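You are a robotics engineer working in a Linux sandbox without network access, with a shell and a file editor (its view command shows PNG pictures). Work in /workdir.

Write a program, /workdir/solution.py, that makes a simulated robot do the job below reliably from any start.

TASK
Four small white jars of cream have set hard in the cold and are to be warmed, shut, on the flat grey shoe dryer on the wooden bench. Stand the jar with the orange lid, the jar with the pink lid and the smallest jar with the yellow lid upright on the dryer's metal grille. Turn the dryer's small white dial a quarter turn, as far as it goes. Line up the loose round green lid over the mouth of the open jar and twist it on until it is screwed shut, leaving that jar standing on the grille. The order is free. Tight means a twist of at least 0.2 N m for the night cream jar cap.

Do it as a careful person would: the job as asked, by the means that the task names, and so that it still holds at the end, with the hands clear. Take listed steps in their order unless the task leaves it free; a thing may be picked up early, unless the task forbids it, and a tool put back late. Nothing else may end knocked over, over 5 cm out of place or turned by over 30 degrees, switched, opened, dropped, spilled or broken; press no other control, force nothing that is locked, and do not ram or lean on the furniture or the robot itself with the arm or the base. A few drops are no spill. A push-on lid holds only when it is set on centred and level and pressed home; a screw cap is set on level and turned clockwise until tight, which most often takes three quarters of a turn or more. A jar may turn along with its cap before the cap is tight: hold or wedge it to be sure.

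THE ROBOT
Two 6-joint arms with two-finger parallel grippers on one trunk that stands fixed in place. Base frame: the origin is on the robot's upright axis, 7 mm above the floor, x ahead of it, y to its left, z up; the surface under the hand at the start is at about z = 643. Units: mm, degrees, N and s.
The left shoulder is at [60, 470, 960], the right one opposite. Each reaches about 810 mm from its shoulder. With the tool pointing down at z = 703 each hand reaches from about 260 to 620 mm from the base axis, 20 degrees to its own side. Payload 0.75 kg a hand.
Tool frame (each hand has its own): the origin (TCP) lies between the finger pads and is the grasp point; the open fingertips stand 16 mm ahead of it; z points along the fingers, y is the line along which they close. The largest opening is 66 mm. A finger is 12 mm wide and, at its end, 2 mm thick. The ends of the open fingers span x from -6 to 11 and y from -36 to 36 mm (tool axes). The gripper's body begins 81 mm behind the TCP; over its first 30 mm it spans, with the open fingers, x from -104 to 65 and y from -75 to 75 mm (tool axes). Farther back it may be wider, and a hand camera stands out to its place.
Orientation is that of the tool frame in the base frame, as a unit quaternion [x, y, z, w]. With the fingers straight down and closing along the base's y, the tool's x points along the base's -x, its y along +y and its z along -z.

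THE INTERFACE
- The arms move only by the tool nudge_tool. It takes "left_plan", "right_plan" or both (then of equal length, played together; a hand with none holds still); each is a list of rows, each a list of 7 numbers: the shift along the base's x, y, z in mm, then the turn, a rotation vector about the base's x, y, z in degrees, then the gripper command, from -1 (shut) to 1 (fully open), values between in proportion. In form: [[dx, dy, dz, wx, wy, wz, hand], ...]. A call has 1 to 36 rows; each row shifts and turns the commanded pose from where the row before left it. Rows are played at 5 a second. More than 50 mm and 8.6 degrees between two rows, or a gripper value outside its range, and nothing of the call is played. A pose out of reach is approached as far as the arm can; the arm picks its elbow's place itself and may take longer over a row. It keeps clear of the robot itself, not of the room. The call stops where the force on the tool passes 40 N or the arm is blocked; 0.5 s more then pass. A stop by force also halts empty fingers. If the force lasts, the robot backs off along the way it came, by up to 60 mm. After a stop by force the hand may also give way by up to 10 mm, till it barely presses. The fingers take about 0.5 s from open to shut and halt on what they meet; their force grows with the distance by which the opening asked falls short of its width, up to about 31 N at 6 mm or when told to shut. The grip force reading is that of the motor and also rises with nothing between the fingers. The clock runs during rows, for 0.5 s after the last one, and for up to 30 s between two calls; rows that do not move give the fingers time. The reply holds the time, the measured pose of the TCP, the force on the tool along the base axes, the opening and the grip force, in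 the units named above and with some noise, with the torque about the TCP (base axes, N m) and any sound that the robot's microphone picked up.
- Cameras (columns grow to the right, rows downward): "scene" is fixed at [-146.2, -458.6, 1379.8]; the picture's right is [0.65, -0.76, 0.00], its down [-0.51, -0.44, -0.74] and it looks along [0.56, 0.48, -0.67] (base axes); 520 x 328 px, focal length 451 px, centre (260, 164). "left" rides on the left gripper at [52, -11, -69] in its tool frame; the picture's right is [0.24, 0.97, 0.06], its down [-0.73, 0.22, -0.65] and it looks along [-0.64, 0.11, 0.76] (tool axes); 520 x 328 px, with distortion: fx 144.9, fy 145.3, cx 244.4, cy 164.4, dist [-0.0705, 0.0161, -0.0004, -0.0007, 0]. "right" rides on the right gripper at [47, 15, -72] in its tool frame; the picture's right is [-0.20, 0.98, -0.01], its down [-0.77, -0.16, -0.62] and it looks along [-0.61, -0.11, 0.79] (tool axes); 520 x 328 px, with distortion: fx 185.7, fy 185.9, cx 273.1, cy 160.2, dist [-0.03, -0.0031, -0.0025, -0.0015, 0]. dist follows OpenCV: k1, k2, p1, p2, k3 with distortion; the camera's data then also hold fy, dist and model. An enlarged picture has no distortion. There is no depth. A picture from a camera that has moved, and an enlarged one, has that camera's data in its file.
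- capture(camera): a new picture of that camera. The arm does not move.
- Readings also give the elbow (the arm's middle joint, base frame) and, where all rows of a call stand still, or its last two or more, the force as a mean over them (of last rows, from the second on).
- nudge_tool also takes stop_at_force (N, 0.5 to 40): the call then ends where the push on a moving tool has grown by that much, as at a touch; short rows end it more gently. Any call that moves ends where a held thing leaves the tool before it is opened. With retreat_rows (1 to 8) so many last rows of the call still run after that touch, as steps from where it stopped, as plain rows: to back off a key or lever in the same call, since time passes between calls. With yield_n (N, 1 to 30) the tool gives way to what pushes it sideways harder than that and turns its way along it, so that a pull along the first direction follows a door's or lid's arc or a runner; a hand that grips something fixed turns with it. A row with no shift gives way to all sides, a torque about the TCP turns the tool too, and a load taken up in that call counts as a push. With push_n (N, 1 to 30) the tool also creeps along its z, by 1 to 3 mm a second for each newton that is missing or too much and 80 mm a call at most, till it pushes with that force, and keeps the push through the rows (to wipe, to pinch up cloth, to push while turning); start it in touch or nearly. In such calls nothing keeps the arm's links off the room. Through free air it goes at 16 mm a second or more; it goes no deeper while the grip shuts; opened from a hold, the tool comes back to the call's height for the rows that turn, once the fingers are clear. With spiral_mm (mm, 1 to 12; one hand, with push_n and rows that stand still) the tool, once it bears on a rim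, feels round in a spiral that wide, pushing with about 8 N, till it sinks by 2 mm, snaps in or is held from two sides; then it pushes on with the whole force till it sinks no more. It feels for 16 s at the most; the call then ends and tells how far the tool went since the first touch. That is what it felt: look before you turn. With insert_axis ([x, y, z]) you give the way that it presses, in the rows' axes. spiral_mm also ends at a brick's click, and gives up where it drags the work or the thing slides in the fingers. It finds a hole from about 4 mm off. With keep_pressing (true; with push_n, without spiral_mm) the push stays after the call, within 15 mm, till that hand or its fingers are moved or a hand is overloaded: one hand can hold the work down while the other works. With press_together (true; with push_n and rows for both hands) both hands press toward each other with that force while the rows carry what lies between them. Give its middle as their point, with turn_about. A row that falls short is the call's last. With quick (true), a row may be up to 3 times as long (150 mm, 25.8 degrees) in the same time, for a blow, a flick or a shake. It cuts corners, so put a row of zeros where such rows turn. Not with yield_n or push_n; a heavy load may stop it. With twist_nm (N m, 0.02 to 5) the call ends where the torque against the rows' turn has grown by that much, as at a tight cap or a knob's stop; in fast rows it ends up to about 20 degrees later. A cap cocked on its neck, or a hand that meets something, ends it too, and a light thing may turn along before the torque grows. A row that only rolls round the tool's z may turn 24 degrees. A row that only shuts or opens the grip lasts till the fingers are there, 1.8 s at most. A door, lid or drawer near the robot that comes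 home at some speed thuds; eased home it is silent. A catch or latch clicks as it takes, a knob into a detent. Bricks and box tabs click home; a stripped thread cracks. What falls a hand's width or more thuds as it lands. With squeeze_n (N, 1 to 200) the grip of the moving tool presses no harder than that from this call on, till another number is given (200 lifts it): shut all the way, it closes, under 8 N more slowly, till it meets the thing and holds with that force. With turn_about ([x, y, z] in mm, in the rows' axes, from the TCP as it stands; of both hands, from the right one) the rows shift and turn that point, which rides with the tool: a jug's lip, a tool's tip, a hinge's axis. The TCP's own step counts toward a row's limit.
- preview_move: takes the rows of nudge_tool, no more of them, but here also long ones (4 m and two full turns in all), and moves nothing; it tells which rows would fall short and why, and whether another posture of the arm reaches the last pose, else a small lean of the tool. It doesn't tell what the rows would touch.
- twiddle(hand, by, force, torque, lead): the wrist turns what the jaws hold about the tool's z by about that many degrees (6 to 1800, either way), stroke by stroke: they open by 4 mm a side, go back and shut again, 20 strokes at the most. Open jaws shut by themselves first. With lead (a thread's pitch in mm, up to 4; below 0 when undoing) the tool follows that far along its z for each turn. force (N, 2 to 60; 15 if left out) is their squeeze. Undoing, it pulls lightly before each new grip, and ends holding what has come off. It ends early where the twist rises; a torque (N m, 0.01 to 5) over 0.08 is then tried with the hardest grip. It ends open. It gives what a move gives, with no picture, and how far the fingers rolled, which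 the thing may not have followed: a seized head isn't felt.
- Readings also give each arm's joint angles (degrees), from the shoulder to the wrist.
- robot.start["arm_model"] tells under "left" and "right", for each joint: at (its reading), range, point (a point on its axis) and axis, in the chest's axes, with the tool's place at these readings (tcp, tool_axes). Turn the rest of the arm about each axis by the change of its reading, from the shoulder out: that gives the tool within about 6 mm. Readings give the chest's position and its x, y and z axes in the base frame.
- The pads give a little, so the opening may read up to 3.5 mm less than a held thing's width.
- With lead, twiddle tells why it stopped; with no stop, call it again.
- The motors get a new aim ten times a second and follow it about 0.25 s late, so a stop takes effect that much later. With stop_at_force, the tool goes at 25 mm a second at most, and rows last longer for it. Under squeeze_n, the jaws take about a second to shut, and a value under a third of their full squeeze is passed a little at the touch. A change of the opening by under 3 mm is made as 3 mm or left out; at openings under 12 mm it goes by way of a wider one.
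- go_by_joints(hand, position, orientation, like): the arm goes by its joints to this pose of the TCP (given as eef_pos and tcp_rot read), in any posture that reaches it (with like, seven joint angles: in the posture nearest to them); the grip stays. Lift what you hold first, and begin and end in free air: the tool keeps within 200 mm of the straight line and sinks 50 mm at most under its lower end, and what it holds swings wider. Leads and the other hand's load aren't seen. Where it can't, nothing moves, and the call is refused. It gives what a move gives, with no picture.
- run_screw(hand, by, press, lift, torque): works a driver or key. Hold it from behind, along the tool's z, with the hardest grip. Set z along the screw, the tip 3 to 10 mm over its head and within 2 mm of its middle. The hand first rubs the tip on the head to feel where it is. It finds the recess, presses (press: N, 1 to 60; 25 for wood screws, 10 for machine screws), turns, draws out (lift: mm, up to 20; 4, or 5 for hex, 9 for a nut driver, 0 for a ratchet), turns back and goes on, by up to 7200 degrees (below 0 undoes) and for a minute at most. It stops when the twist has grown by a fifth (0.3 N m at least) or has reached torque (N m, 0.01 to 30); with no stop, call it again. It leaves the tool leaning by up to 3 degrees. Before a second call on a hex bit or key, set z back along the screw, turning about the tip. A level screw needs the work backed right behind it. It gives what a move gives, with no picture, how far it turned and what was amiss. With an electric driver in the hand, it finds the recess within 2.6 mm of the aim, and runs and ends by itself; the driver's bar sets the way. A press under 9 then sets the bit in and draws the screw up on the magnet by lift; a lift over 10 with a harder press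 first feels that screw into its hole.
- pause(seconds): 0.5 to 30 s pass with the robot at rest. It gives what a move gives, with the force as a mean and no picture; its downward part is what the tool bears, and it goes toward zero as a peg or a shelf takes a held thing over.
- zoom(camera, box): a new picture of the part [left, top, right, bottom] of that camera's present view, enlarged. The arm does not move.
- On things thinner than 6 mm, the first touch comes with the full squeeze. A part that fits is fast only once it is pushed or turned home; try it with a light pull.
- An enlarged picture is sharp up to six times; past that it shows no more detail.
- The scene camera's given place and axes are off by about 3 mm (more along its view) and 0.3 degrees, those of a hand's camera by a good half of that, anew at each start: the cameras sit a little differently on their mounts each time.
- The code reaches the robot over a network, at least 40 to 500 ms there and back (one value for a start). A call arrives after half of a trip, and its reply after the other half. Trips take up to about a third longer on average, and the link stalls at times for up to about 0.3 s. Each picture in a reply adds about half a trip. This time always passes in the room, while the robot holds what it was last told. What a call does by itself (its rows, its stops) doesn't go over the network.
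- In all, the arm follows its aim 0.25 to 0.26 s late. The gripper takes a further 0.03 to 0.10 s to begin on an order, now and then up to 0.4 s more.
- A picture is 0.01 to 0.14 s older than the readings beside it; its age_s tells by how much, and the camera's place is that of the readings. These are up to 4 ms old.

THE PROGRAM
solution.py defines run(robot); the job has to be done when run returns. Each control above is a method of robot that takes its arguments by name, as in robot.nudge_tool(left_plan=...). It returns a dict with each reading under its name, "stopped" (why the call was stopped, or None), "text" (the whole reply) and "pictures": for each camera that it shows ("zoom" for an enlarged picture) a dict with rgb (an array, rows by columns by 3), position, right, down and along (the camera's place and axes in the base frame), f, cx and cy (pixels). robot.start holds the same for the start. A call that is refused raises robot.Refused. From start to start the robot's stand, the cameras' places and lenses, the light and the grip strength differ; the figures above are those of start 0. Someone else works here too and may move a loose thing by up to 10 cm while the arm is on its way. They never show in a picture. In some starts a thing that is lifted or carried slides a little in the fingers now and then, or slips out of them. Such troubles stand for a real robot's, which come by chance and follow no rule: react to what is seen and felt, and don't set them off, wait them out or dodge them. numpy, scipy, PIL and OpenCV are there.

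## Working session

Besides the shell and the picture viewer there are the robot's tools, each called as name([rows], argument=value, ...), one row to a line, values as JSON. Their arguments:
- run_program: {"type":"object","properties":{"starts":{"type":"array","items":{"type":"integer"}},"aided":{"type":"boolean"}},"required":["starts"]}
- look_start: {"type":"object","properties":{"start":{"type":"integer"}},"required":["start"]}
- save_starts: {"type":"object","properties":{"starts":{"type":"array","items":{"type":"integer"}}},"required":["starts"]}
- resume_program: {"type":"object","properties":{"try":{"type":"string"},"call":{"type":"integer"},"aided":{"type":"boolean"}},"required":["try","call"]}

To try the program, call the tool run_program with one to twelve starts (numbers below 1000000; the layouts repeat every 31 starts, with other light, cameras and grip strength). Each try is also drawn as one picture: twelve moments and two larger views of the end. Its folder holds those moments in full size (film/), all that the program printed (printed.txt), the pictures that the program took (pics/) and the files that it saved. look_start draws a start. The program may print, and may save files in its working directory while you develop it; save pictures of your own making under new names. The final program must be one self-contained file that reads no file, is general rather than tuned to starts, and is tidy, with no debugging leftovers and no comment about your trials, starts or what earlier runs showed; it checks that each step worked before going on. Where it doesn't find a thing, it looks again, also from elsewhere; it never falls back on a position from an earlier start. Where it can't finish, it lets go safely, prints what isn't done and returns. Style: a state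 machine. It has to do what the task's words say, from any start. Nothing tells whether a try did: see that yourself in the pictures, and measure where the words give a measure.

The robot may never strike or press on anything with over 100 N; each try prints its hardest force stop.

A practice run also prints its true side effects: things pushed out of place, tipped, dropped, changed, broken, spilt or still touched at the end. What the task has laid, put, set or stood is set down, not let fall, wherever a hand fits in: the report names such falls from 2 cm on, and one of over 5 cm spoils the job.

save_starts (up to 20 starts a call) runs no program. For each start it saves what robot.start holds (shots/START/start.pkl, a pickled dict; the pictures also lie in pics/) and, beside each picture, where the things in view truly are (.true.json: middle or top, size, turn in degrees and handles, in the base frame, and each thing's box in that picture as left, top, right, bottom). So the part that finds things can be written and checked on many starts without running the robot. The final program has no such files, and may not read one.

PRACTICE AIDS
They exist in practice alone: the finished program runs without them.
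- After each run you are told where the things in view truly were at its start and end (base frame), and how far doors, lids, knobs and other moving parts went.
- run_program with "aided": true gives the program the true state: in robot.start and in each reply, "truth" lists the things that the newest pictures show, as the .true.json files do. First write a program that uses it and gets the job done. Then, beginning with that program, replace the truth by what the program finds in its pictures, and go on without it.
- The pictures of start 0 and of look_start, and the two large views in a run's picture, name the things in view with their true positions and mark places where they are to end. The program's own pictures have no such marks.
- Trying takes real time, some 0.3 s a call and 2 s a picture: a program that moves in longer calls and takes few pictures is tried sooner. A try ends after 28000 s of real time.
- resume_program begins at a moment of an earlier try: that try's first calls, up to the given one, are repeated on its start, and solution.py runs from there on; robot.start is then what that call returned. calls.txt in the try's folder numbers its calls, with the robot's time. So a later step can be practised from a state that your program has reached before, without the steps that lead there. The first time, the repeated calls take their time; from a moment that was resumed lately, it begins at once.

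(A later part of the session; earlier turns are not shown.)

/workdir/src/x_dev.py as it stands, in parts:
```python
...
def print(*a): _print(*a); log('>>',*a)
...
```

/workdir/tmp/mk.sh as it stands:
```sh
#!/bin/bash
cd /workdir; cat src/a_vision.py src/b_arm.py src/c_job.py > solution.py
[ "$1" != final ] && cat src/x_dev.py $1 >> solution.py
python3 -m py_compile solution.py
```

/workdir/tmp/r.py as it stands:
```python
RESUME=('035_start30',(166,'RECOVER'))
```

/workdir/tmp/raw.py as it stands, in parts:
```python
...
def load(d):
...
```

```bash
cd /workdir; cat src/a_vision.py
```

```text
"""Warm four jars of cream on a shoe dryer.

The program screws the green lid on the open jar, stands the other three jars on the grille and
turns the dial. The slats of the grille tell both hands where they truly are; the things are found
by their colours and outlines. Lengths are in mm and angles in degrees. The dryer's frame has its
origin on the middle of the grille, u (x) along the slats toward the console and v (y) to the back.
"""
import copy
import itertools
import math
from collections import Counter, namedtuple
from enum import Enum, auto

import cv2
import numpy as np
from scipy.optimize import least_squares
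from scipy.spatial.transform import Rotation

UP = np.array([0.0, 0.0, 1.0])
DOWN = np.diag([-1.0, 1.0, -1.0])

# The dryer and what surrounds it, in the dryer's frame.
GRILLE_HEIGHT = 700.0
SLAT_PITCH = 20.0
SLAT_V = np.arange(15) * SLAT_PITCH - 136.5
SLAT_HALF_WIDTH = 4.5
SLAT_HALF_LENGTH = 130.0
BENCH = -50.0
DIAL_TOP = np.array([185.0, -110.0, 58.0])
FIXTURES = [
    ((-150, -160, BENCH), (220, 160, 0)),  # housing
    ((150, -160, BENCH), (220, 160, 40)),  # console
    ((-900, -900, -900), (900, 900, BENCH)),  # bench
    ((425, -900, BENCH), (900, 900, 160)),  # the bench's far end, where other things stand
    ((215, 185, BENCH), (330, 900, 200)),  # plug and cord
    ((-900, 240, BENCH), (900, 900, 900)),  # wall
    ((-2000, -600, -900), (-720, 900, 900)),  # the room's side, where the water heater hangs
]

# The things. A colour is a chroma against the grille's grey, with its spread along and across its hue.
Thing = namedtuple("Thing", "name radius height colour spread length", defaults=[0.0])
PINK = Thing("the jar with the pink lid", 28.95, 52.8, (0.41, 0.34), (0.18, 0.09))
ORANGE = Thing("the jar with the orange lid", 24.95, 54.8, (0.52, 0.85), (0.32, 0.15))
YELLOW = Thing("the jar with the yellow lid", 18.95, 32.8, (0.18, 0.78), (0.25, 0.09))
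LID = Thing("the green lid", 27.95, 12.5, (-0.49, -0.21), (0.2, 0.12))
OPEN_JAR = Thing("the open jar", 27.0, 54.0, (0.04, 0.06), (0.25, 0.15))
SHUT_JAR = LID._replace(name="the jar with the green lid", height=58.3)
DIAL = OPEN_JAR._replace(name="the dial", radius=14.0, height=15.8)
BENCH_JARS = ORANGE, YELLOW, PINK
THINGS = *BENCH_JARS, LID, OPEN_JAR, SHUT_JAR
# A jar on its side has a length, and the middle of its lid counts as its top.
LYING = {jar: jar._replace(height=jar.radius, length=jar.height) for jar in (SHUT_JAR, *BENCH_JARS)}
MOUTH = 23.15, 1.4  # radius of the foil in the open jar's top, and its depth

# The robot: its platform in the base frame, its hand in the tool's frame, and its soft joints.
PLATFORM = (-300, -605, 775), (185, 605, 840)
FULL_OPENING = 66.0
FINGERTIP = np.array([3.4, 0.0, 16.0])
FINGER_EDGES = (-2, -21, -28, -20), (9, 23, 29, 20), (33, 38, 40, 40), (35.5, 55, 61, 61)
HAND_BOXES = [
    ((-20, -76, -99), (24, 76, -79)),  # rail
    ((24, -24, -93), (62, 24, -71)),  # camera
    ((-114, -23, -140), (-38, 23, -97)),  # bracket
    ((-42, -42, -200), (42, 42, -120)),  # wrist
]
JOINT_PLAY = np.array([0.06, 0.92, 0.22, 0.04, 0.06, 0.08])
JOINT_ERROR = np.array([0.7, 0.5, 0.4, 2.0, 1.3, 2.0])
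JOINT_GIVE = np.array([0.0, 0.22, 0.25, 0.0, 0.0, 0.0])


# ------------------------------------------------------------------------------ geometry


def unit(v):
    return v / np.linalg.norm(v)


def rot(vector):
    """Rotation matrix of a rotation vector in degrees."""
    return Rotation.from_rotvec(np.asarray(vector, float), degrees=True).as_matrix()


def rotvec(matrix):
    return Rotation.from_matrix(matrix).as_rotvec(degrees=True)


def wrap(degrees):
    return (degrees + 180.0) % 360.0 - 180.0


def heading(v):
    return math.degrees(math.atan2(v[1], v[0]))


def swing(a, b):
    """The rotation vector that takes direction a to direction b."""
    axis = np.cross(a, b)
    size = np.linalg.norm(axis)
    return axis / max(size, 1e-9) * math.degrees(math.atan2(size, a @ b))


def circle(axis, count):
    """Unit vectors evenly spaced round an axis."""
    first = unit(np.cross(axis, [1.0, 0.3, 0.1]))
    angles = np.arange(count) * 2 * np.pi / count
    return np.outer(np.cos(angles), first) + np.outer(np.sin(angles), np.cross(axis, first))


def soften(misses, scale):
    """Residuals for a least-squares fit in which misses beyond scale count ever less."""
    return np.sign(misses) * scale * np.sqrt(np.log1p((misses / scale) ** 2))


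def cube(middle, half):
    return middle + half * np.stack(np.meshgrid(*[[-1.0, 0.0, 1.0]] * 3), -1).reshape(-1, 3)


class Pose:
    """A rigid transform: a place p and axes R."""

    def __init__(self, p, R):
        self.p = np.array(p, float)
        self.R = np.array(R, float)

    def __matmul__(self, other):
        return Pose(self.apply(other.p), self.R @ other.R)

    def inv(self):
        return Pose(-self.R.T @ self.p, self.R.T)

    def apply(self, points):
        return np.asarray(points, float) @ self.R.T + self.p

    def local(self, points):
        return (np.asarray(points, float) - self.p) @ self.R

    def moved(self, shift=(0, 0, 0), turn=(0, 0, 0), about=None):
        """This pose turned about a point (its own origin by default), then shifted."""
        about = self.p if about is None else np.asarray(about, float)
        Q = rot(turn)
        return Pose(about + Q @ (self.p - about) + shift, Q @ self.R)


def pick(image, px):
    """Values of image at pixel coordinates; NaN outside the picture."""
    flat = np.nan_to_num(px - 0.5, nan=-10.0).clip(-10, 1e4).reshape(-1, 2).astype(np.float32)
    grid = np.pad(flat, ((0, -len(flat) % 256), (0, 0))).reshape(-1, 256, 2)
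    out = cv2.remap(image, grid, None, cv2.INTER_LINEAR, borderValue=(np.nan,) * 4)
    return out.reshape(grid.size // 2, -1)[:len(flat)].reshape(px.shape[:-1] + image.shape[2:])


class View:
    """A picture with its lens and the camera's pose as it was read."""

    def __init__(self, picture):
        axes = np.column_stack([picture["right"], picture["down"], picture["along"]])
        self.pose = Pose(picture["position"], Rotation.from_matrix(axes).as_matrix())
        self.rgb = np.asarray(picture["rgb"])
        self.height, self.width = self.rgb.shape[:2]
        self.f = np.array([picture["f"], picture.get("fy", picture["f"])], float)
        self.centre = np.array([picture["cx"], picture["cy"]], float)
        self.dist = np.array(picture.get("dist", np.zeros(5)), float)
        self.plain = self.rgb.astype(np.float32) / 255.0
        self.log = np.log(self.rgb.astype(np.float32) + 6.0)

    def project(self, points, pose):
        """Pixel coordinates of points for a camera at pose; NaN where out of the lens's field."""
        q = pose.local(points)
        depth = np.where(q[..., 2] > 1.0, q[..., 2], np.nan)
        x, y = q[..., 0] / depth, q[..., 1] / depth
        if self.dist.any():
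            k1, k2, p1, p2, k3 = self.dist
            r2 = x * x + y * y
            r2 = np.where(r2 < 4.0, r2, np.nan)
            gain = 1 + r2 * (k1 + r2 * (k2 + r2 * k3))
            x, y = (x * gain + 2 * p1 * x * y + p2 * (r2 + 2 * x * x),
                    y * gain + p1 * (r2 + 2 * y * y) + 2 * p2 * x * y)
        return np.stack([x, y], -1) * self.f + self.centre

    def sample(self, image, points, pose):
        """Values of image at the points' projections; NaN outside the picture."""
        return pick(image, self.project(points, pose))

    def slat_image(self):
        """High where the surface is brighter and warmer, as the slats are against the housing."""
        warm = cv2.GaussianBlur(self.log[..., 0] - self.log[..., 2], (0, 0), 0.7)
        return self.log.mean(2) + 2.0 * warm


def plane_grid(us, vs, z=0.0):
    u, v = np.meshgrid(us, vs)
    return np.stack([u, v, np.full_like(u, z)], -1)


def stripes(flat, step):
    """The stripes of a flattened picture, with shading and strong edges evened out."""
    seen = np.isfinite(flat).astype(np.float32)
    flat = np.nan_to_num(flat)
    sigma = 0.4 * SLAT_PITCH / step

    def mean(image):
        return cv2.GaussianBlur(image * seen, (0, 0), sigma) / (cv2.GaussianBlur(seen, (0, 0), sigma) + 1e-3)

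    band = flat - mean(flat)
    return band / np.sqrt(mean(band * band) + 0.05 ** 2) * seen


def stripe_peak(band, step, max_turn, max_scale):
    """Strength, direction (degrees off the rows' normal) and relative period of the stripes."""
    size = 512
    spectrum = np.abs(np.fft.rfft2(band.T, (size, size)))
    fu = np.fft.fftfreq(size, step)[:, None]
    fv = np.fft.rfftfreq(size, step)[None, :]
    period = 1.0 / (np.hypot(fu, fv) * SLAT_PITCH + 1e-9)
    turn = np.degrees(np.arctan2(-fu, fv))
    spectrum[(np.abs(turn) > max_turn) | (np.abs(period - 1) > max_scale)] = 0
    i = np.unravel_index(spectrum.argmax(), spectrum.shape)
    return spectrum[i], turn[i], period[i]


def coarse_grille(view, pose, pivot, max_tilt):
    """Camera pose in the dryer's frame to within a few mm, from a guess that is degrees off."""
    image, step = view.slat_image(), 2.5
    span = np.arange(-170.0, 171.0, step)
    grid = plane_grid(span, span)

    def trial(tilt):
        band = stripes(view.sample(image, grid, pose.moved(turn=[*tilt, 0], about=pivot)), step)
        return stripe_peak(band, step, 12.0, 0.15)

    tilt = np.zeros(2)
    for reach, count in ((max_tilt, 7), (max_tilt / 4, 5), (max_tilt / 12, 3)) if max_tilt else ():
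        offsets = np.linspace(-reach, reach, count)
        tilts = [tilt + (a, b) for a in offsets for b in offsets]
        tilt = max(tilts, key=lambda t: trial(t)[0])
    _, turn, period = trial(tilt)
    pose = pose.moved(turn=[*tilt, -turn], about=pivot)
    return pose.moved(shift=[0, 0, pose.p[2] * (1 / period - 1)])


def spot_dryer(view):
    """Rough pose of the grille, from the strongest patch of stripes at about its height."""
    step = 4.0
    xs, ys = np.arange(100.0, 1100.0, step), np.arange(-1100.0, 1100.0, step)
    grid = plane_grid(xs, ys, GRILLE_HEIGHT)
    band = stripes(view.sample(view.slat_image(), grid, view.pose), step)
    best = (0.0,)
    for yaw in np.arange(-180.0, 0.0, 3.0):
        across = rot([0, 0, yaw])[:, 1]
        phase = (grid @ across * 2 * np.pi / SLAT_PITCH).astype(np.float32)
        power = np.hypot(*(cv2.blur(band * wave(phase), (50, 50)) for wave in (np.cos, np.sin)))
        i = np.unravel_index(power.argmax(), power.shape)
        if power[i] > best[0]:
            best = power[i], grid[i], yaw + (0.0 if grid[i] @ across > 0 else 180.0)
    return Pose(best[1], rot([0, 0, best[2]])) if best[0] > 0.1 else None


def place_slats(view, pose, reach):
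    """The camera's pose shifted along the grille so that all the stripes fall on slats."""
    step = 2.0
    us, vs = np.arange(-130.0, 131.0, step), np.arange(-146.0, 154.0, step)
    wide = [np.arange(t[0] - reach, t[-1] + reach + 1, step) for t in (us, vs)]
    flat = view.sample(view.slat_image(), plane_grid(*wide), pose)
    band, seen = stripes(flat, step), np.isfinite(flat).astype(np.float32)
    wave = np.tile(np.cos(2 * np.pi * (vs - SLAT_V[0]) / SLAT_PITCH)[:, None], len(us)).astype(np.float32)
    match, cover = (cv2.matchTemplate(a, b, cv2.TM_CCORR) for a, b in ((band, wave), (seen, wave * wave)))
    score = match - 0.5 * match.max() / cover.max() * cover
    shifts = plane_grid(*[np.arange(-reach, reach + 1, step)] * 2)
    score -= 0.01 * score.max() * np.linalg.norm(shifts, axis=-1) / SLAT_PITCH
    return pose.moved(-shifts[np.unravel_index(score.argmax(), score.shape)])


def best_match(profiles, template, step):
    """Offset from the middle, correlation and contrast of template's best match in each profile."""
    template = template - template.mean()
    template /= np.linalg.norm(template)
    windows = np.lib.stride_tricks.sliding_window_view(profiles, len(template), -1)
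    gain = windows @ template
    spread = windows.std(-1) * math.sqrt(len(template))
    match = np.nan_to_num(gain / (spread + 0.01), nan=-1.0)
    i = match.argmax(-1)[..., None].clip(1, match.shape[-1] - 2)
    a, b, c = (np.take_along_axis(match, i + k, -1)[..., 0] for k in (-1, 0, 1))
    is_peak = (b >= a) & (b >= c) & (a > -1) & (c > -1)
    fraction = (0.5 * (a - c) / np.minimum(a - 2 * b + c, -1e-9)).clip(-1, 1)
    offset = (i[..., 0] + fraction - (match.shape[-1] - 1) / 2) * step
    contrast = np.nan_to_num(np.take_along_axis(gain, i, -1)[..., 0]) / math.sqrt(len(template))
    return offset, np.where(is_peak, b, -1.0), contrast


def slat_marks(view, image, pose, reach, end_reach):
    """Points seen on the slats' middle lines and ends: (points, axis measured, true value)."""
    step = 0.5
    us = np.arange(-115.0, 116.0, 10.0)
    t = np.arange(-13 - reach, 13.01 + reach, step)
    u, v, du, dv = np.meshgrid(us, SLAT_V, np.linspace(-4, 4, 5), t, indexing="ij")
    profiles = view.sample(image, np.stack([u + du, v + dv, 0 * u], -1), pose).mean(2)
    t = np.arange(-13, 13.01, step)
    offset, match, contrast = best_match(profiles, np.clip(SLAT_HALF_WIDTH - np.abs(t), -1, 1), step)
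    good = (match > 0.8) & (contrast > 0.03)
    u, v = u[:, :, 0, 0][good], v[:, :, 0, 0][good]
    lines = np.column_stack([u, v + offset[good], 0 * u, np.ones_like(u), v])

    t = np.arange(-10 - end_reach, 10.01 + end_reach, step)
    across = np.array([-11, -9, -2.5, -1, 1, 2.5, 9, 11])
    side, v, dv, du = np.meshgrid([-1.0, 1.0], SLAT_V, across, t, indexing="ij")
    values = view.sample(image, np.stack([side * (SLAT_HALF_LENGTH + du), v + dv, 0 * v], -1), pose)
    profiles = np.einsum("ijkl,k->ijl", values, np.where(np.abs(across) < 5, 0.25, -0.25))
    offset, match, contrast = best_match(profiles, np.clip(-np.arange(-10, 10.01, step), -1, 1), step)
    outside = (side[:, :, 0] * 0 + t > offset[..., None] + 3) & (t < offset[..., None] + 10)
    rest = np.abs(np.nansum(profiles * outside, -1)) / np.maximum(outside.sum(-1), 1)
    good = (match > 0.8) & (contrast > 0.03) & (rest < 0.7 * contrast)
    side, v = side[:, :, 0, 0][good], v[:, :, 0, 0][good]
    ends = np.column_stack([side * (SLAT_HALF_LENGTH + offset[good]), v, 0 * v, 0 * v, side * SLAT_HALF_LENGTH])
    return lines, ends


def fit_grille(view, pose, pivot, prior):
    """Refine the camera's pose in the dryer's frame on the slats. Returns pose and marks used."""
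    image, guess, x = view.slat_image(), pose, np.zeros(6)
    for reach, end_reach, soft in ((6, 4, 1.0), (5, np.clip(prior[0], 4, 20), 1.0), (3, 4, 0.5), (2, 2, 0.3)):
        lines, ends = slat_marks(view, image, pose, reach, end_reach)
        marks = np.vstack([lines, ends])
        if len(lines) < 25:
            return None
        rays = pose.local(marks[:, :3])
        axis, rows = marks[:, 3].astype(int), np.arange(len(marks))
        weight = np.clip(np.median(np.linalg.norm(rays, axis=1)) / np.linalg.norm(rays, axis=1), 0.3, 2.0)

        def misses(x):
            camera = guess.moved(x[:3], x[3:], pivot)
            d = rays @ camera.R.T
            hits = camera.p - d * (camera.p[2] / d[:, 2:])
< truncated lines 333-344 >
...d looks like the next one toward the middle.
    """
    image = view.slat_image()
    us, vs = np.arange(-120.0, 121.0, 4.0), SLAT_V[0] + SLAT_PITCH * np.arange(-2, len(SLAT_V) + 2)
    at = {out: np.mean([view.sample(image, plane_grid(us + du, vs + np.sign(vs) * out), pose) for du in (-1.5, 0, 1.5)], 0)
          for out in (-20, -14, -10, 0, 6, 10)}
    usual = np.nanmedian((at[0] - at[-10])[3:-3]).clip(0.03)
    inner, outer = (at[0] - at[-10]) / usual, (at[0] - at[10]) / usual
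    alike = 1.5 - np.maximum(np.abs(at[0] - at[-20]), np.abs(at[6] - at[-14])) / usual
    rows = sum(np.nan_to_num(np.minimum(inner, test).clip(0, 1), nan=0.5).mean(1) for test in (outer, alike))
    return int(np.convolve(rows, np.ones(len(SLAT_V)), "valid").argmax()) - 2


def search_grille(view, pose, pivot, prior, max_tilt, reach):
    """Like fit_grille, from a guess that may be degrees and centimetres off. It may be out by a whole slat."""
    return fit_grille(view, place_slats(view, coarse_grille(view, pose, pivot, max_tilt), reach), pivot, prior)


def fall(differences):
    """How much an image of one channel falls off, or how much one of three channels changes."""
    differences = np.nan_to_num(differences)
    return differences[..., 0] if differences.shape[-1] == 1 else np.sqrt((differences ** 2).mean(-1))


def edge_offsets(image, px, normals, reach, least):
    """How far along each normal image falls most steeply; NaN where it falls by less than least."""
    t = np.arange(-reach - 3.0, reach + 3.01, 0.5)[:, None]
    lines = [(px + normals[:, ::-1] * [side, -side])[:, None] + t * normals[:, None] for side in (-1.0, 0.0, 1.0)]
    profiles = pick(np.atleast_3d(image), np.array(lines)).mean(0)
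    kernel = np.array([1, 2, 3, 4, 4, 3, 0, -3, -4, -4, -3, -2, -1]) / 17.0
    falls = fall(np.lib.stride_tricks.sliding_window_view(profiles, len(kernel), 1) @ kernel)
    i = falls.argmax(1).clip(1, falls.shape[1] - 2)
    a, b, c = (falls[np.arange(len(i)), i + k] for k in (-1, 0, 1))
    offset = (i + (0.5 * (a - c) / np.minimum(a - 2 * b + c, -1e-9)).clip(-1, 1)) * 0.5 - reach
    return np.where((b > least) & (b >= a) & (b >= c), offset, np.nan)


def edge_pixels(view, camera, points, tangents, inner):
    """Pixels of points on an outline, and its normals there, pointing away from the inner points."""
    px = view.project(points, camera)
    normals = (view.project(points + 0.2 * tangents, camera) - px)[:, ::-1] * [1, -1]
    normals /= np.linalg.norm(normals, axis=1, keepdims=True) + 1e-12
    return px, normals * np.sign(((px - view.project(inner, camera)) * normals).sum(1))[:, None]


def fit_shape(view, camera, image, least, shape, shifts, spread):
    """Fit shape(x) -> (points, tangents, inner points) to where image falls off outward by least or more.

    The first three parameters shift the shape. The fit starts from the best of the given shifts and
    ends on the edges of the plain picture. Returns x and which points of the outline lie on an edge.
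    """
    x = np.zeros(len(spread))
    points, tangents, inner = shape(x)
    mm = view.f[0] / max(camera.local(points)[:, 2].mean(), 30.0)
    smooth = np.atleast_3d(cv2.GaussianBlur(image, (0, 0), max(0.6 * mm, 0.5)))
    normals = edge_pixels(view, camera, points, tangents, inner)[1] * max(mm, 1.0)
    px = view.project(points + shifts[:, None], camera)
    x[:3] = shifts[np.tanh(fall(pick(smooth, px - normals) - pick(smooth, px + normals)) / (2 * least)).mean(1).argmax()]
    for reach in (2.5, 1.4, 0.9, 0.4):
        if reach < 1.0:
            image, least = view.plain, 0.02
        px, normals = edge_pixels(view, camera, *shape(x))
        edges = px + normals * edge_offsets(image, px, normals, math.ceil(max(reach * mm, 2.0)), least)[:, None]

        def misses(x):
            return ((edges - view.project(shape(x)[0], camera)) * normals).sum(1) / mm

        def residuals(x):
            return np.r_[2.0 * soften(np.nan_to_num(misses(x)), max(reach / 5, 0.5 / mm)), x / spread]

        x = least_squares(residuals, x, max_nfev=15).x
    return x, np.abs(misses(x)) < max(1.2 / mm, 0.35)


def lattice(*spans):
    """All combinations of the given values, one in each row."""
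    return np.stack(np.meshgrid(*spans), -1).reshape(-1, len(spans)).astype(float)


def finger_outline(width):
    """Points on the edges of both fingertips in the tool's frame, their tangents and inner points."""
    points, tangents, inner = [], [], []
    for side in (-1.0, 1.0):
        y = side * width / 2
        for origin, way, first, last in (([3.4, y, 16], [1, 0, 0], -3.8, 3.8),
                                         ([-1.57, y, 16], [-0.136, 0, -1], 2, 20),
                                         ([8.37, y + 2.25 * side, 16], [0.204, 0.424 * side, -1], 1, 12)):
            points += [np.add(origin, t * np.array(way)) for t in np.linspace(first, last, 12)]
            tangents += [way] * 12
            inner += [[3.4, y + 3 * side, 8]] * 12
    return np.array(points), np.array(tangents, float), np.array(inner)


def fit_mount(view, mount, width):
    """The camera's true pose on the hand, from where it sees the fingertips; None if unsure."""
    points, tangents, inner = finger_outline(width)
    span = np.arange(-8.0, 8.1)
    shift, found = fit_shape(view, mount, -view.log.mean(2), 0.12, lambda x: (points + x, tangents, inner + x),
                             lattice(span, span, span[::2]), [10.0] * 3)
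    found = found.reshape(6, -1).mean(1)
    return mount.moved(-shift) if found.mean() > 0.7 and min(found[0], found[3]) > 0.4 else None


def round_outline(eye, top, axis, profile, count=72):
    """Outline, seen from eye, of a round thing whose profile is a list of (radius, depth below its top)."""
    outward = circle(axis, count)
    radius, depth = np.array(profile, float).T
    widest = ((radius - (outward @ (eye - top))[:, None]) / ((eye - top) @ axis + depth)).argmax(1)
    middles = top - np.outer(depth[widest], axis)
    return middles + outward * radius[widest, None], np.cross(axis, outward), middles


def lid_profile(radius):
    return [(radius - 1.2, 0.0), (radius - 0.5, 0.3), (radius - 0.2, 1.0), (radius - 0.2, LID.height)]


def chroma(view):
    """Colour without brightness: red against green, and both against blue."""
    r, g, b = np.moveaxis(view.log, -1, 0)
    return cv2.GaussianBlur(np.stack([r - g, (r + g) / 2 - b], -1), (0, 0), 0.8)


def colour_cast(view, camera):
    """The chroma of the grille's grey, for a camera placed in the dryer's frame."""
    span = np.arange(-120.0, 121.0, 5.0)
    return np.nanmedian(view.sample(chroma(view), plane_grid(span, span), camera).reshape(-1, 2), 0)


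def colour_match(colours, thing):
    """From 0 to 1: how well chromas fit the thing's."""
    along = unit(np.array(thing.colour))
    off = (colours - thing.colour) @ np.array([along, along[::-1] * [1, -1]]).T / thing.spread
    return np.nan_to_num(np.exp(-0.5 * (off ** 2).sum(-1)))


def likeness(colours, own):
    """From 0 to 1: how well each row of chromas fits its own one."""
    distance = np.linalg.norm(colours - own[..., None, :], axis=-1)
    return np.exp(-0.5 * (distance / (0.06 + 0.14 * np.linalg.norm(own, axis=-1, keepdims=True))) ** 2)


def lid_scores(view, camera, colours, thing, tops):
    """How much each place looks like an even disc of the thing's size and colour."""
    around = circle(UP, 20)
    disc = np.vstack([around * 0.8, around[::2] * 0.45]) * thing.radius
    inside = view.sample(colours, tops[:, None] + disc, camera)
    own = np.median(np.nan_to_num(inside), 1)
    near_side = (camera.p - tops) @ around.T > 0
    rim = view.sample(colours, tops[:, None] + around * (thing.radius + 5) - (near_side * LID.height)[..., None] * UP, camera)
    contrast = np.nan_to_num(likeness(inside, own)).mean(1) - np.nan_to_num(likeness(rim, own), nan=0.5).mean(1)
    return np.sqrt(colour_match(own, thing)) * contrast


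def mouth_scores(view, camera, colours, thing, tops):
    """How much each place looks like the smooth grey disc of foil in the open jar's top."""
    image, around, radius = cv2.GaussianBlur(view.log, (0, 0), 0.7), circle(UP, 20), MOUTH[0]

    def ring(size, depth=MOUTH[1]):
        return view.sample(image, tops[:, None] + around * size - UP * depth, camera)

    inside = np.array([ring(radius * share) for share in (0.87, 0.65, 0.43, 0.2)])
    rough = np.maximum(fall(inside[:-1] - inside[1:]), fall(inside - np.roll(inside, 1, 2))[:-1])
    smooth = (np.exp(-0.5 * (rough / 0.09) ** 2) * np.isfinite(inside[0, ..., 0])).mean((0, 2))
    edge = np.tanh(np.maximum(fall(ring(radius + 2.1) - inside[0]), fall(ring(radius + 5.6) - inside[0])) / 0.15)
    grey = colour_match(view.sample(colours, tops[:, None] + 8.0 * around, camera).mean(1), thing)
    return (smooth * edge.mean(1)) ** 2 * grey


def ray_depths(eye, rays, middles, axes, radius, ends):
    """For each cylinder, how far each ray goes before it meets it; infinite where it doesn't."""
    origins = eye - middles
    along, slope = (origins * axes).sum(1, keepdims=True), axes @ rays.T + 1e-9
    a, b = 1.0 - slope ** 2, origins @ rays.T - along * slope
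    root = np.sqrt((b * b - a * ((origins ** 2).sum(1, keepdims=True) - along ** 2 - radius ** 2)).clip(0))
    faces = np.array([(end - along) / slope for end in ends])
    enter, leave = np.maximum((-b - root) / a, faces.min(0)), np.minimum((root - b) / a, faces.max(0))
    return np.where(enter < leave, enter, np.inf)


def fit_lying(view, camera, thing, middle):
    """Fit a jar on its side to the patch of colour at middle. Returns how well, its lid's middle and its axis."""
    across = circle(unit(middle - camera.p), 4)[:2]
    points = middle + lattice(*[np.linspace(-1.8, 1.8, 44)] * 2) @ across * thing.radius
    rays = (points - camera.p) / np.linalg.norm(points - camera.p, axis=1, keepdims=True)
    colours, blue = chroma(view), np.nan_to_num(view.sample(view.log, points, camera)[:, 2])
    own = np.median(view.sample(colours, cube(middle, 2.5), camera), 0)
    patch = likeness(view.sample(colours, points, camera), own) > 0.45
    white = np.tanh(blue - np.median(blue))
    half, best = LID.height / 2, np.zeros(3)
    for step, turns in ((0.25 * thing.radius, np.arange(0.0, 360.0, 20.0)), (2.0, np.arange(0.0, 360.0, 15.0)),
                        (0.7, np.arange(-10.0, 11.0, 2.5))):
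        trials = best + lattice(*[np.arange(-3, 4) * step] * 2, turns)
        middles, axes = middle + trials * [1, 1, 0], rot(trials * UP)[:, :, 0]
        lid = ray_depths(camera.p, rays, middles, axes, thing.radius, (half, -half))
        body = ray_depths(camera.p, rays, middles, axes, thing.radius - 2.0, (-half, half - thing.length))
        shared = ((lid < body) & patch).sum(1) / ((lid < body) | patch).sum(1)
        i = (shared + 0.1 * (body < lid) @ white / (1 + (body < lid).sum(1))).argmax()
        best = trials[i]
    return shared[i], middles[i], axes[i]


def lying_scores(view, camera, colours, thing, tops):
    """How much the likeliest patches of the thing's colour look like the lid of a jar on its side."""
    own = np.median(np.nan_to_num(view.sample(colours, tops[:, None] + 3.0 * circle(UP, 8), camera)), 1)
    near, far = (likeness(view.sample(colours, tops[:, None] + size * thing.radius * circle(UP, 20), camera), own)
                 for size in (0.45, 1.7))
    blobs = np.sqrt(colour_match(own, thing)) * np.nan_to_num(np.sqrt(near.mean(1)) - 2.0 * far.mean(1))
    scores = np.zeros(len(tops))
    for _ in range(3):
        i = blobs.argmax()
        if blobs[i] > 0.2:
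            scores[i] = colour_match(own[i], thing) ** 0.1 * fit_lying(view, camera, thing, tops[i])[0] - 0.35
        blobs[np.linalg.norm(tops - tops[i], axis=1) < 1.5 * thing.radius] = 0.0
    return scores


def spot(view, camera, cast, thing, tops):
    """For each of the places, how much it looks like the top of the thing, up to 1."""
    colours = chroma(view) - cast.astype(np.float32)
    rate = mouth_scores if thing is OPEN_JAR else lying_scores if thing.length else lid_scores
    likely = np.argsort(-colour_match(view.sample(colours, tops, camera), thing))[:20000 if thing is OPEN_JAR else 5000]
    scores = np.zeros(len(tops))
    scores[likely] = rate(view, camera, colours, thing, tops[likely])
    return scores


def fit_lid(view, camera, thing, top, axis, reach, tilt):
    """Top and axis of a lid that is within reach (mm) and tilt (degrees) of the guess; None if it isn't."""
    colours = chroma(view)
    own = np.median(np.nan_to_num(view.sample(colours, top + 0.4 * thing.radius * circle(axis, 16), camera)), 0)
    image = -np.tanh(np.linalg.norm(colours - own, axis=-1) / np.clip(0.6 * np.linalg.norm(own), 0.3, 0.5))
    sideways = circle(axis, 4)[:2]
    sight = unit(top - camera.p)
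    span = np.arange(-reach, reach + 0.1, 1.5)
    shifts = lattice(span, span) @ circle(sight, 4)[:2]

    def shape(x):
        return round_outline(camera.p, top + x[:3], rot(x[3:] @ sideways) @ axis, lid_profile(thing.radius))

    fits = []
    for depth in (0.0, -5.0, 5.0, -10.0, 10.0):
        x, found = fit_shape(view, camera, image, 0.15, shape, shifts + depth * sight, [10.0] * 3 + [tilt] * 2)
        fits.append((found.mean(), x))
        if found.mean() > 0.88:
            break
    share, x = max(fits, key=lambda fit: fit[0])
    return (top + x[:3], rot(x[3:] @ sideways) @ axis) if share > 0.5 else None


def fit_mouth(view, camera, top):
    """Top and axis of the open jar, which is within a few mm of the guess; None if it isn't."""
    span = np.arange(-5.0, 5.1)
    x, found = fit_shape(view, camera, view.log, 0.05, lambda x: round_outline(camera.p, top + x, UP, [MOUTH]),
                         lattice(span, span, [-2.0, 0.0, 2.0]), [5.0, 5.0, 0.7])
    return (top + x, UP) if found.mean() > 0.4 else None


def fit_dial(view, camera, top):
    """The middle of the dial's top and the way that its black bar points; None if they don't show."""
    light, span = view.log.mean(2), np.arange(-18.0, 18.1, 1.2)
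    profile = [(DIAL.radius - 1.7, 0.0), (DIAL.radius + 0.1, DIAL.height)]
    x, found = fit_shape(view, camera, light, 0.15, lambda x: round_outline(camera.p, top + x, UP, profile),
                         lattice(span, span, np.arange(-10.0, 11.0, 5.0)), [10.0, 10.0, 4.0])
    grid = plane_grid(*[np.arange(-11.0, 11.1, 0.2)] * 2)
    values = np.where(np.linalg.norm(grid, axis=-1) < 11.0, view.sample(light, top + x + grid, camera), np.nan)
    if found.mean() < 0.3 or not np.nanmedian(values) - np.nanmin(values) > 0.7:
        return None
    blobs = cv2.connectedComponents(np.uint8(values < 0.6 * np.nanmin(values) + 0.4 * np.nanmedian(values)))[1]
    bar = grid[blobs == blobs.flat[np.nanargmin(values)]]
    _, spread, ways = np.linalg.svd(bar - bar.mean(0), full_matrices=False)
    if not 150 < len(bar) < 1000 or spread[0] < 2.0 * spread[1]:
        return None
    return top + x, ways[0] * np.sign(ways[0] @ bar.mean(0))
```

```bash
cd /workdir; cat tmp/lg.sh tmp/rs.sh tmp/sm.sh; bash tmp/lg.sh 30 | tail -120 | cut -c1-220
```

```text
#!/bin/bash
sed 's/\. / /g; s/\.\]/]/g; s/  */ /g; s/\[ /[/g; s/ \]/]/g' $(ls -d /workdir/runs/*_start$1 | tail -1)/log.txt | cut -c1-190
#!/bin/bash
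cd /workdir; echo "RESUME=('$1',($2,'$3'))" > tmp/r.py; [ -n "$4" ] && echo "$4" >> tmp/r.py; bash tmp/mk.sh tmp/r.py
#!/bin/bash
# anomalies of a run
for d in /workdir/runs/$1_*; do h=$(grep 'hook miss' $d/log.txt | tail -1 | grep -o 'rel [0-9]*' | cut -c5-); echo "# $(basename $d) travel $(grep 'turned\|stroke ' $d/log.txt | grep -o 'rel [0-9]*' | cut -c5- | awk -v h=$h '{printf "%d ",($1-h+360)%360}') insp $(grep '  inspect' $d/log.txt | awk '{printf "%s ",$3}')"; grep "weak\|FAILED\|failed\|MOVED\|STOP\|^>>" $d/log.txt | grep -v "lid takes\|dial stands at 9\|dial stands at 89\|stroke ends" | tr -s ' ' | cut -c1-${2:-130} | head -${3:-8}; done
== RECOVER call 166 t 0 cpu 1
>> RECOVER: the jar with the orange lid has slipped out
== CHECK_JAR call 168 t 254.6 cpu 1
 lying spot 0.57 [0 -3 -0]
 noted greenJ[-52 -103]e1 yellow[315 -15]e3 pink[-186 -126]e3 orangeL[276 -183]e3
== TAKE_LYING_JAR call 172 t 259.5 cpu 2
 plan right [270 -176 24] lean 10 q [23 30 127 -3 31 -11] gap 24.0
 lying spot 0.54 [-2 1 -0]
 lying [275.4 -183.9 -25] err [-0.6 -3.9 -0] dir 165 true 162
 plan right [277 -180 -21] lean 10 q [16 38 127 16 22 21] gap 7.0
 lying spot 0.57 [1.4 -2 -0]
 lying [274.5 -183.2 -25] err [-1.5 -3.2 -0] dir 165 true 162
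 shut 48.9 grip 33.2
 load [9.7 -0 6.5] [56.6 -0.2 6.8] w 48.9 err [-4.5 -8.8 -6.9]
== LAY_JAR call 190 t 286.9 cpu 4
 plan right [15 -38 30] lean 7 q [44 58 62 -5 61 -70] gap 14.0
 correct [0.5 -1.8 -0.2] [-0 -0 -0.1]
== CHECK_JAR call 203 t 314.0 cpu 6
== TAKE_JAR call 203 t 314.0 cpu 6
 plan right [315 -12 -20] lean 0 q [8 48 97 3 34 2] gap 14.0
 measure yellow [315.4 -16.3 -18.2] err [0.4 -4.3 -0.4]
 measure yellow [315.5 -16.1 -18] err [0.5 -4.1 -0.2]
 shut 36.5 grip 33.0
 load [4 -0.2 -3.1] [0.1 0 -57] w 36.5 err [1.1 -3.6 -1.2]
== STAND_JAR call 222 t 341.1 cpu 7
 plan right [96 -105 40] lean 0 q [39 39 98 2 41 -18] gap 18.0
 correct [0.4 1.6 0.4] [-0.1 -0 -0]
 load [4.1 -0.1 -2.9] [0.1 0 -57] w 36.5 err [-1.1 -0.7 -0.1]
 measure yellow [100.6 -106.6 33.1] err [-1.4 -0.6 0.8]
== CHECK_JAR call 234 t 358.6 cpu 8
== TAKE_JAR call 234 t 358.6 cpu 8
 plan left [-182 -126 2] lean 28 q [43 46 99 55 25 -96] gap 22.0
 plan left [-106 -103 103] lean 8 q [54 49 63 -0 60 -0] gap 32.0
 fit_mount failed
 plan left [-100 -111 103] lean 8 q [55 49 63 -2 61 12] gap 30.0
 lying spot 0.00 [10.8 3 -3]
 lying spot 0.18 [10.8 6 3]
 agree -0.44 [-23.9 -3.6 6.5]
 lying spot 0.00 [10.8 3 -3]
 agree 1.31 [-3.9 -3.3 6.5]
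 lying spot 0.00 [10.8 3 -3]
 agree -0.20 [16.1 -3.1 6.5]
 lying spot 0.00 [10.8 3 -3]
 correct [-3.9 -3.3 6.5] [0.2 0.6 3.2]
 correct [-0.4 0.6 -0.4] [0.2 0.3 -0.3]
 measure pink [-190.7 -123 3] err [-1.7 2 0.8]
 measure pink [-190.4 -122.9 2.8] err [-1.4 2.1 0.6]
 shut 55.9 grip 32.8
 load [3.5 0.2 -3.7] [-26.8 -0 -50.3] w 55.9 err [-1.3 2.1 -0.2]
== STAND_JAR call 262 t 397.9 cpu 11
 plan left [-96 -3 61] lean 28 q [46 57 62 0 32 -3] gap 27.0
 load [3.6 0.2 -3.8] [-26.8 -0 -50.3] w 55.9 err [0.2 0.6 -0.3]
 measure pink [-99.1 -6.3 52.6] err [-0.1 -0.3 0.4]
== TURN_DIAL call 275 t 416.9 cpu 11
 plan right [182 -110 63] lean 0 q [29 29 112 3 36 -58] gap 7.0
 correct [0.6 0 -0.4] [0.1 -0.1 0.1]
 dial [0 0 0] true 0.0
 shut 26.5 grip 13.0
 dial [-0.4 -0.4 -1.4] true 90.0
>> the dial stands at 89 degrees
== CHECK_JAR call 296 t 461.7 cpu 12
== TAKE_LYING_JAR call 296 t 461.7 cpu 12
 plan right [24 -33 75] lean 0 q [40 51 66 3 62 2] gap 37.0
 correct [0.2 0.5 0.1] [-0.2 0.1 -0.2]
 lying spot 0.51 [-2.1 7.1 -0]
 lying [15.8 -39.8 25] err [-0.2 -1.8 -0] dir -58 true -60
 plan right [17 -39 31] lean 45 q [26 62 65 52 67 -120] gap 13.0
 correct [0.6 -0.3 -0.4] [0.2 -0.5 -0.2]
 lying spot 0.48 [-0.1 10.2 -0]
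 lying [16.5 -39 25] err [0.5 -1 -0] dir -65 true -60
 shut 49.4 grip 32.8
 load [8.4 -0.5 2.3] [39 -4.7 -41.3] w 49.4 err [4.8 2.4 -8.2]
== STAND_JAR call 312 t 486.5 cpu 14
 plan right [17 -33 61] lean 44 q [55 52 79 -53 53 -57] gap 18.0
 STOP call 313 stopped in row 8 (right hand): the held thing left the tool; the commanded pose is now the measured one
>> STAND_JAR: stopped in row 8 (right hand): the held thing left the tool; the commanded pose is now the measured one
== RECOVER call 313 t 490.4 cpu 15
>> RECOVER: the jar with the orange lid has slipped out
== CHECK_JAR call 315 t 493.9 cpu 15
 lying spot 0.42 [-24 26 -23]
 noted greenJ[-52 -103]e1 yellow[101 -107]e2 pink[-99 -6]e1 orange[-0 -45]e5
 plan right [-0 -42 71] lean 0 q [42 53 61 3 64 41] gap 22.0
 correct [-0.7 -0.3 0.3] [-0.1 0.5 0.3]
 measure orange [-3.8 -42.6 55.2] err [-0.8 -1.6 1]
 measure orange [-4 -42.1 56.7] err [-1 -1.1 2.5]
== INSPECT call 333 t 518.6 cpu 16
 noted greenJ[-52 -103]e1 yellow[101 -107]e2 pink[-99 -6]e1 orange[-4 -42]e2
 inspect orange 0.78
 inspect greenJ 0.97
 inspect yellow 0.86
 inspect pink 0.89
== FINISH call 338 t 525.4 cpu 16
end call 338 t 525.4 cpu 16 jar [-51 -102] cap [-51 -102 52] t0 rel 156
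```

```bash
cd /workdir; ls runs/036_start30 runs/036_start30/film; ls runs/036_start30/pics | tail -30; sed -n '305,318p' runs/036_start30/calls.txt | cut -c1-900; sed -n 325,336p src/c_job.py
```

```text
runs/036_start30:
calls.txt
data.pkl
film
film.png
log.txt
pics
printed.txt
snap.pkl
solution.py

runs/036_start30/film:
00_0s.png
01_24s.png
02_51s.png
03_74s.png
04_99s.png
05_126s.png
06_170s.png
07_214s.png
08_271s.png
09_336s.png
10_440s.png
11_526s.png
312_zoom.json
312_zoom.png
318_zoom.json
318_zoom.png
327_right.json
327_right.png
328_zoom.json
328_zoom.png
340_zoom.json
340_zoom.png
344_right.json
344_right.png
345_right.json
345_right.png
349_right.json
349_right.png
350_right.json
350_right.png
357_zoom.json
357_zoom.png
367_zoom.json
367_zoom.png
372_right.json
372_right.png
373_zoom.json
373_zoom.png
376_zoom.json
376_zoom.png
385_zoom.json
385_zoom.png
305 475.6 s capture
306 478.8 s nudge_tool
307 479.9 s nudge_tool
308 481.7 s nudge_tool
309 482.8 s nudge_tool
310 485.0 s nudge_tool
311 486.5 s nudge_tool
312 486.8 s zoom
313 490.4 s nudge_tool
314 492.9 s nudge_tool
315 493.9 s nudge_tool
316 496.3 s nudge_tool
317 498.2 s nudge_tool
318 500.0 s nudge_tool
        self.check_load()

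    def stand(self, spots):
        """Set the load down, upright, on one of the spots, and see that it stands there."""
        arm, thing = self.arm, self.load.thing
        tilt, foot = self.upright()
        pose = self.plan([Hold(arm, tilt, foot, 0.0)], [(spot + UP * 10.0, cost) for spot, cost in spots], lead=25.0)[1]
        spot, yaw = pose.apply(foot) - UP * 10.0, heading((pose.R @ tilt.T)[:, 0])
        self.travel(pose.moved(UP * 15.0))
        self.register()
        self.check_load()
        tilt, foot = self.upright()
```

```bash
cd /workdir; ls runs/036_start30/pics | grep png | tr '\n' ' '; cat tmp/grid.py; python3 - <<'E'
import pickle,numpy as np
np.set_printoptions(precision=1,suppress=True,linewidth=200)
S=pickle.load(open('/workdir/runs/036_start30/snap.pkl','rb'))
for r in S['raw'][-26:-8]: print(r[0],r[1],r[2],r[3][:,2]*57,r[4],r[5])
E
```

```text
206_zoom.png 210_right.png 216_right.png 226_zoom.png 234_right.png 248_zoom.png 252_zoom.png 261_zoom.png 267_right.png 268_zoom.png 274_zoom.png 282_zoom.png 284_zoom.png 286_left.png 290_left.png 291_zoom.png 294_zoom.png 304_zoom.png 311_left.png 312_zoom.png 318_zoom.png 327_right.png 328_zoom.png 340_zoom.png 344_right.png 345_right.png 349_right.png 350_right.png 357_zoom.png 367_zoom.png 372_right.png 373_zoom.png 376_zoom.png 385_zoom.png import sys,cv2,numpy as np,os
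def grid(files,out,cols=3,sc=1.0):
    ims=[]
    for f in files:
        im=cv2.imread(f) if isinstance(f,str) else f
        c=np.zeros((328,520,3),np.uint8)
        if im.shape[0]>328 or im.shape[1]>520:
            k=min(328/im.shape[0],520/im.shape[1]); im=cv2.resize(im,None,fx=k,fy=k,interpolation=cv2.INTER_AREA)
        c[:im.shape[0],:im.shape[1]]=im[:328,:520]
        if sc!=1: c=cv2.resize(c,None,fx=sc,fy=sc,interpolation=cv2.INTER_CUBIC)
        if isinstance(f,str): cv2.putText(c,os.path.basename(f)[:-4],(5,15),0,0.5,(0,255,0),1)
        ims.append(c)
    while len(ims)%cols: ims.append(np.zeros_like(ims[0]))
    cv2.imwrite(out,np.vstack([np.hstack(ims[i:i+cols]) for i in range(0,len(ims),cols)]))
if __name__=='__main__':
    grid(sys.argv[4:],sys.argv[1],int(sys.argv[2]),float(sys.argv[3]))
right TAKE_LYING_JAR [ 486.7 -121.5  765.3] [-13.1  38.6 -39.8] [  23.8   57.3   71.8   54.7   62.  -118.3] [ 20.4   7.9 -10.4]
right TAKE_LYING_JAR [ 485.1 -124.   767.2] [-13.4  38.6 -39.7] [  23.8   56.7   72.7   54.9   61.9 -118.7] [19.5  8.6 -9.5]
right TAKE_LYING_JAR [ 474.3 -109.1  734.7] [-14.4  38.1 -39.9] [  25.7   58.4   72.2   55.7   60.3 -118.7] [-14.3  -7.3   8.2]
right TAKE_LYING_JAR [ 475.6 -107.4  730.5] [-14.4  38.2 -39.8] [  25.7   59.2   71.3   55.8   60.3 -118.6] [-13.4  -8.3   7.2]
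right TAKE_LYING_JAR [ 475.6 -107.4  730.5] [-14.4  38.2 -39.8] [  25.7   59.4   71.    56.1   60.3 -118.5] [-11.6  -5.8   5.8]
right TAKE_LYING_JAR [ 478.7 -105.7  765.9] [-13.6  38.7 -39.6] [  25.8   57.9   71.    55.1   61.2 -116.5] [ 12.9   6.2 -11.1]
right RECOVER [ 474.4 -108.5  849.4] [-14.8  38.7 -39.1] [  25.8   45.1   73.4   51.6   67.5 -107.8] [-6.1 -1.8  0.1]
right RECOVER [ 474.4 -108.5  849.4] [-14.8  38.7 -39.1] [  25.8   45.1   73.4   51.6   67.5 -107.8] [-5.9 -2.2  0.7]
right CHECK_JAR [ 336.3 -120.4  940.8] [-17.6  23.7 -48.8] [ 38.   20.2  92.   32.6  70.8 -66.6] [11.8  8.5 -2.7]
right CHECK_JAR [ 232.2 -180.7  978.5] [-12.8  12.  -54.2] [ 48.6  -1.4 109.1  18.2  73.1 -33.4] [ 9.4 10.2  1. ]
right CHECK_JAR [ 168.1 -267.4  985.5] [ -1.9   3.5 -56.9] [ 59.4 -23.  125.7   2.6  75.3   1.4] [6.5 9.8 1.8]
right CHECK_JAR [ 169.8 -267.9  974.4] [ -3.3   2.  -56.9] [ 58.8 -22.4 126.5   2.9  75.4   1.2] [0.3 1.9 6.9]
right CHECK_JAR [ 172.4 -264.1  986.4] [ -1.5   4.8 -56.8] [ 59.  -23.1 126.4   2.7  75.    1.5] [ 0.8  3.8 -2.7]
right CHECK_JAR [ 282.6 -166.   964.6] [ -2.2   3.4 -56.9] [ 52.4   4.7 101.1   2.9  73.8  16.2] [ -8.1 -11.5  -2.7]
right CHECK_JAR [ 379.1 -109.6  911.9] [ -1.    4.4 -56.8] [47.1 26.5 79.2  2.9 73.  28.5] [-13.2 -12.9  -0.9]
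right CHECK_JAR [462.3 -87.4 819.5] [ -0.4   4.6 -56.8] [42.9 47.7 59.9  2.6 71.5 41.8] [-15.9 -15.2   2.2]
right CHECK_JAR [467.7 -88.1 821. ] [ -0.    5.2 -56.8] [42.6 48.3 59.   2.7 71.3 41.9] [-16.5 -15.1   1.8]
right CHECK_JAR [468.8 -87.6 771.2] [  0.2   5.  -56.8] [42.3 52.8 59.3  2.7 65.3 41.6] [5.2 4.2 4.8]
```

```bash
cd /workdir; P=runs/036_start30/pics; python3 tmp/grid.py tmp/g.png 3 1 $P/345_right.png $P/350_right.png $P/357_zoom.png $P/367_zoom.png $P/216_right.png $P/226_zoom.png
```

```text
(no output)
```

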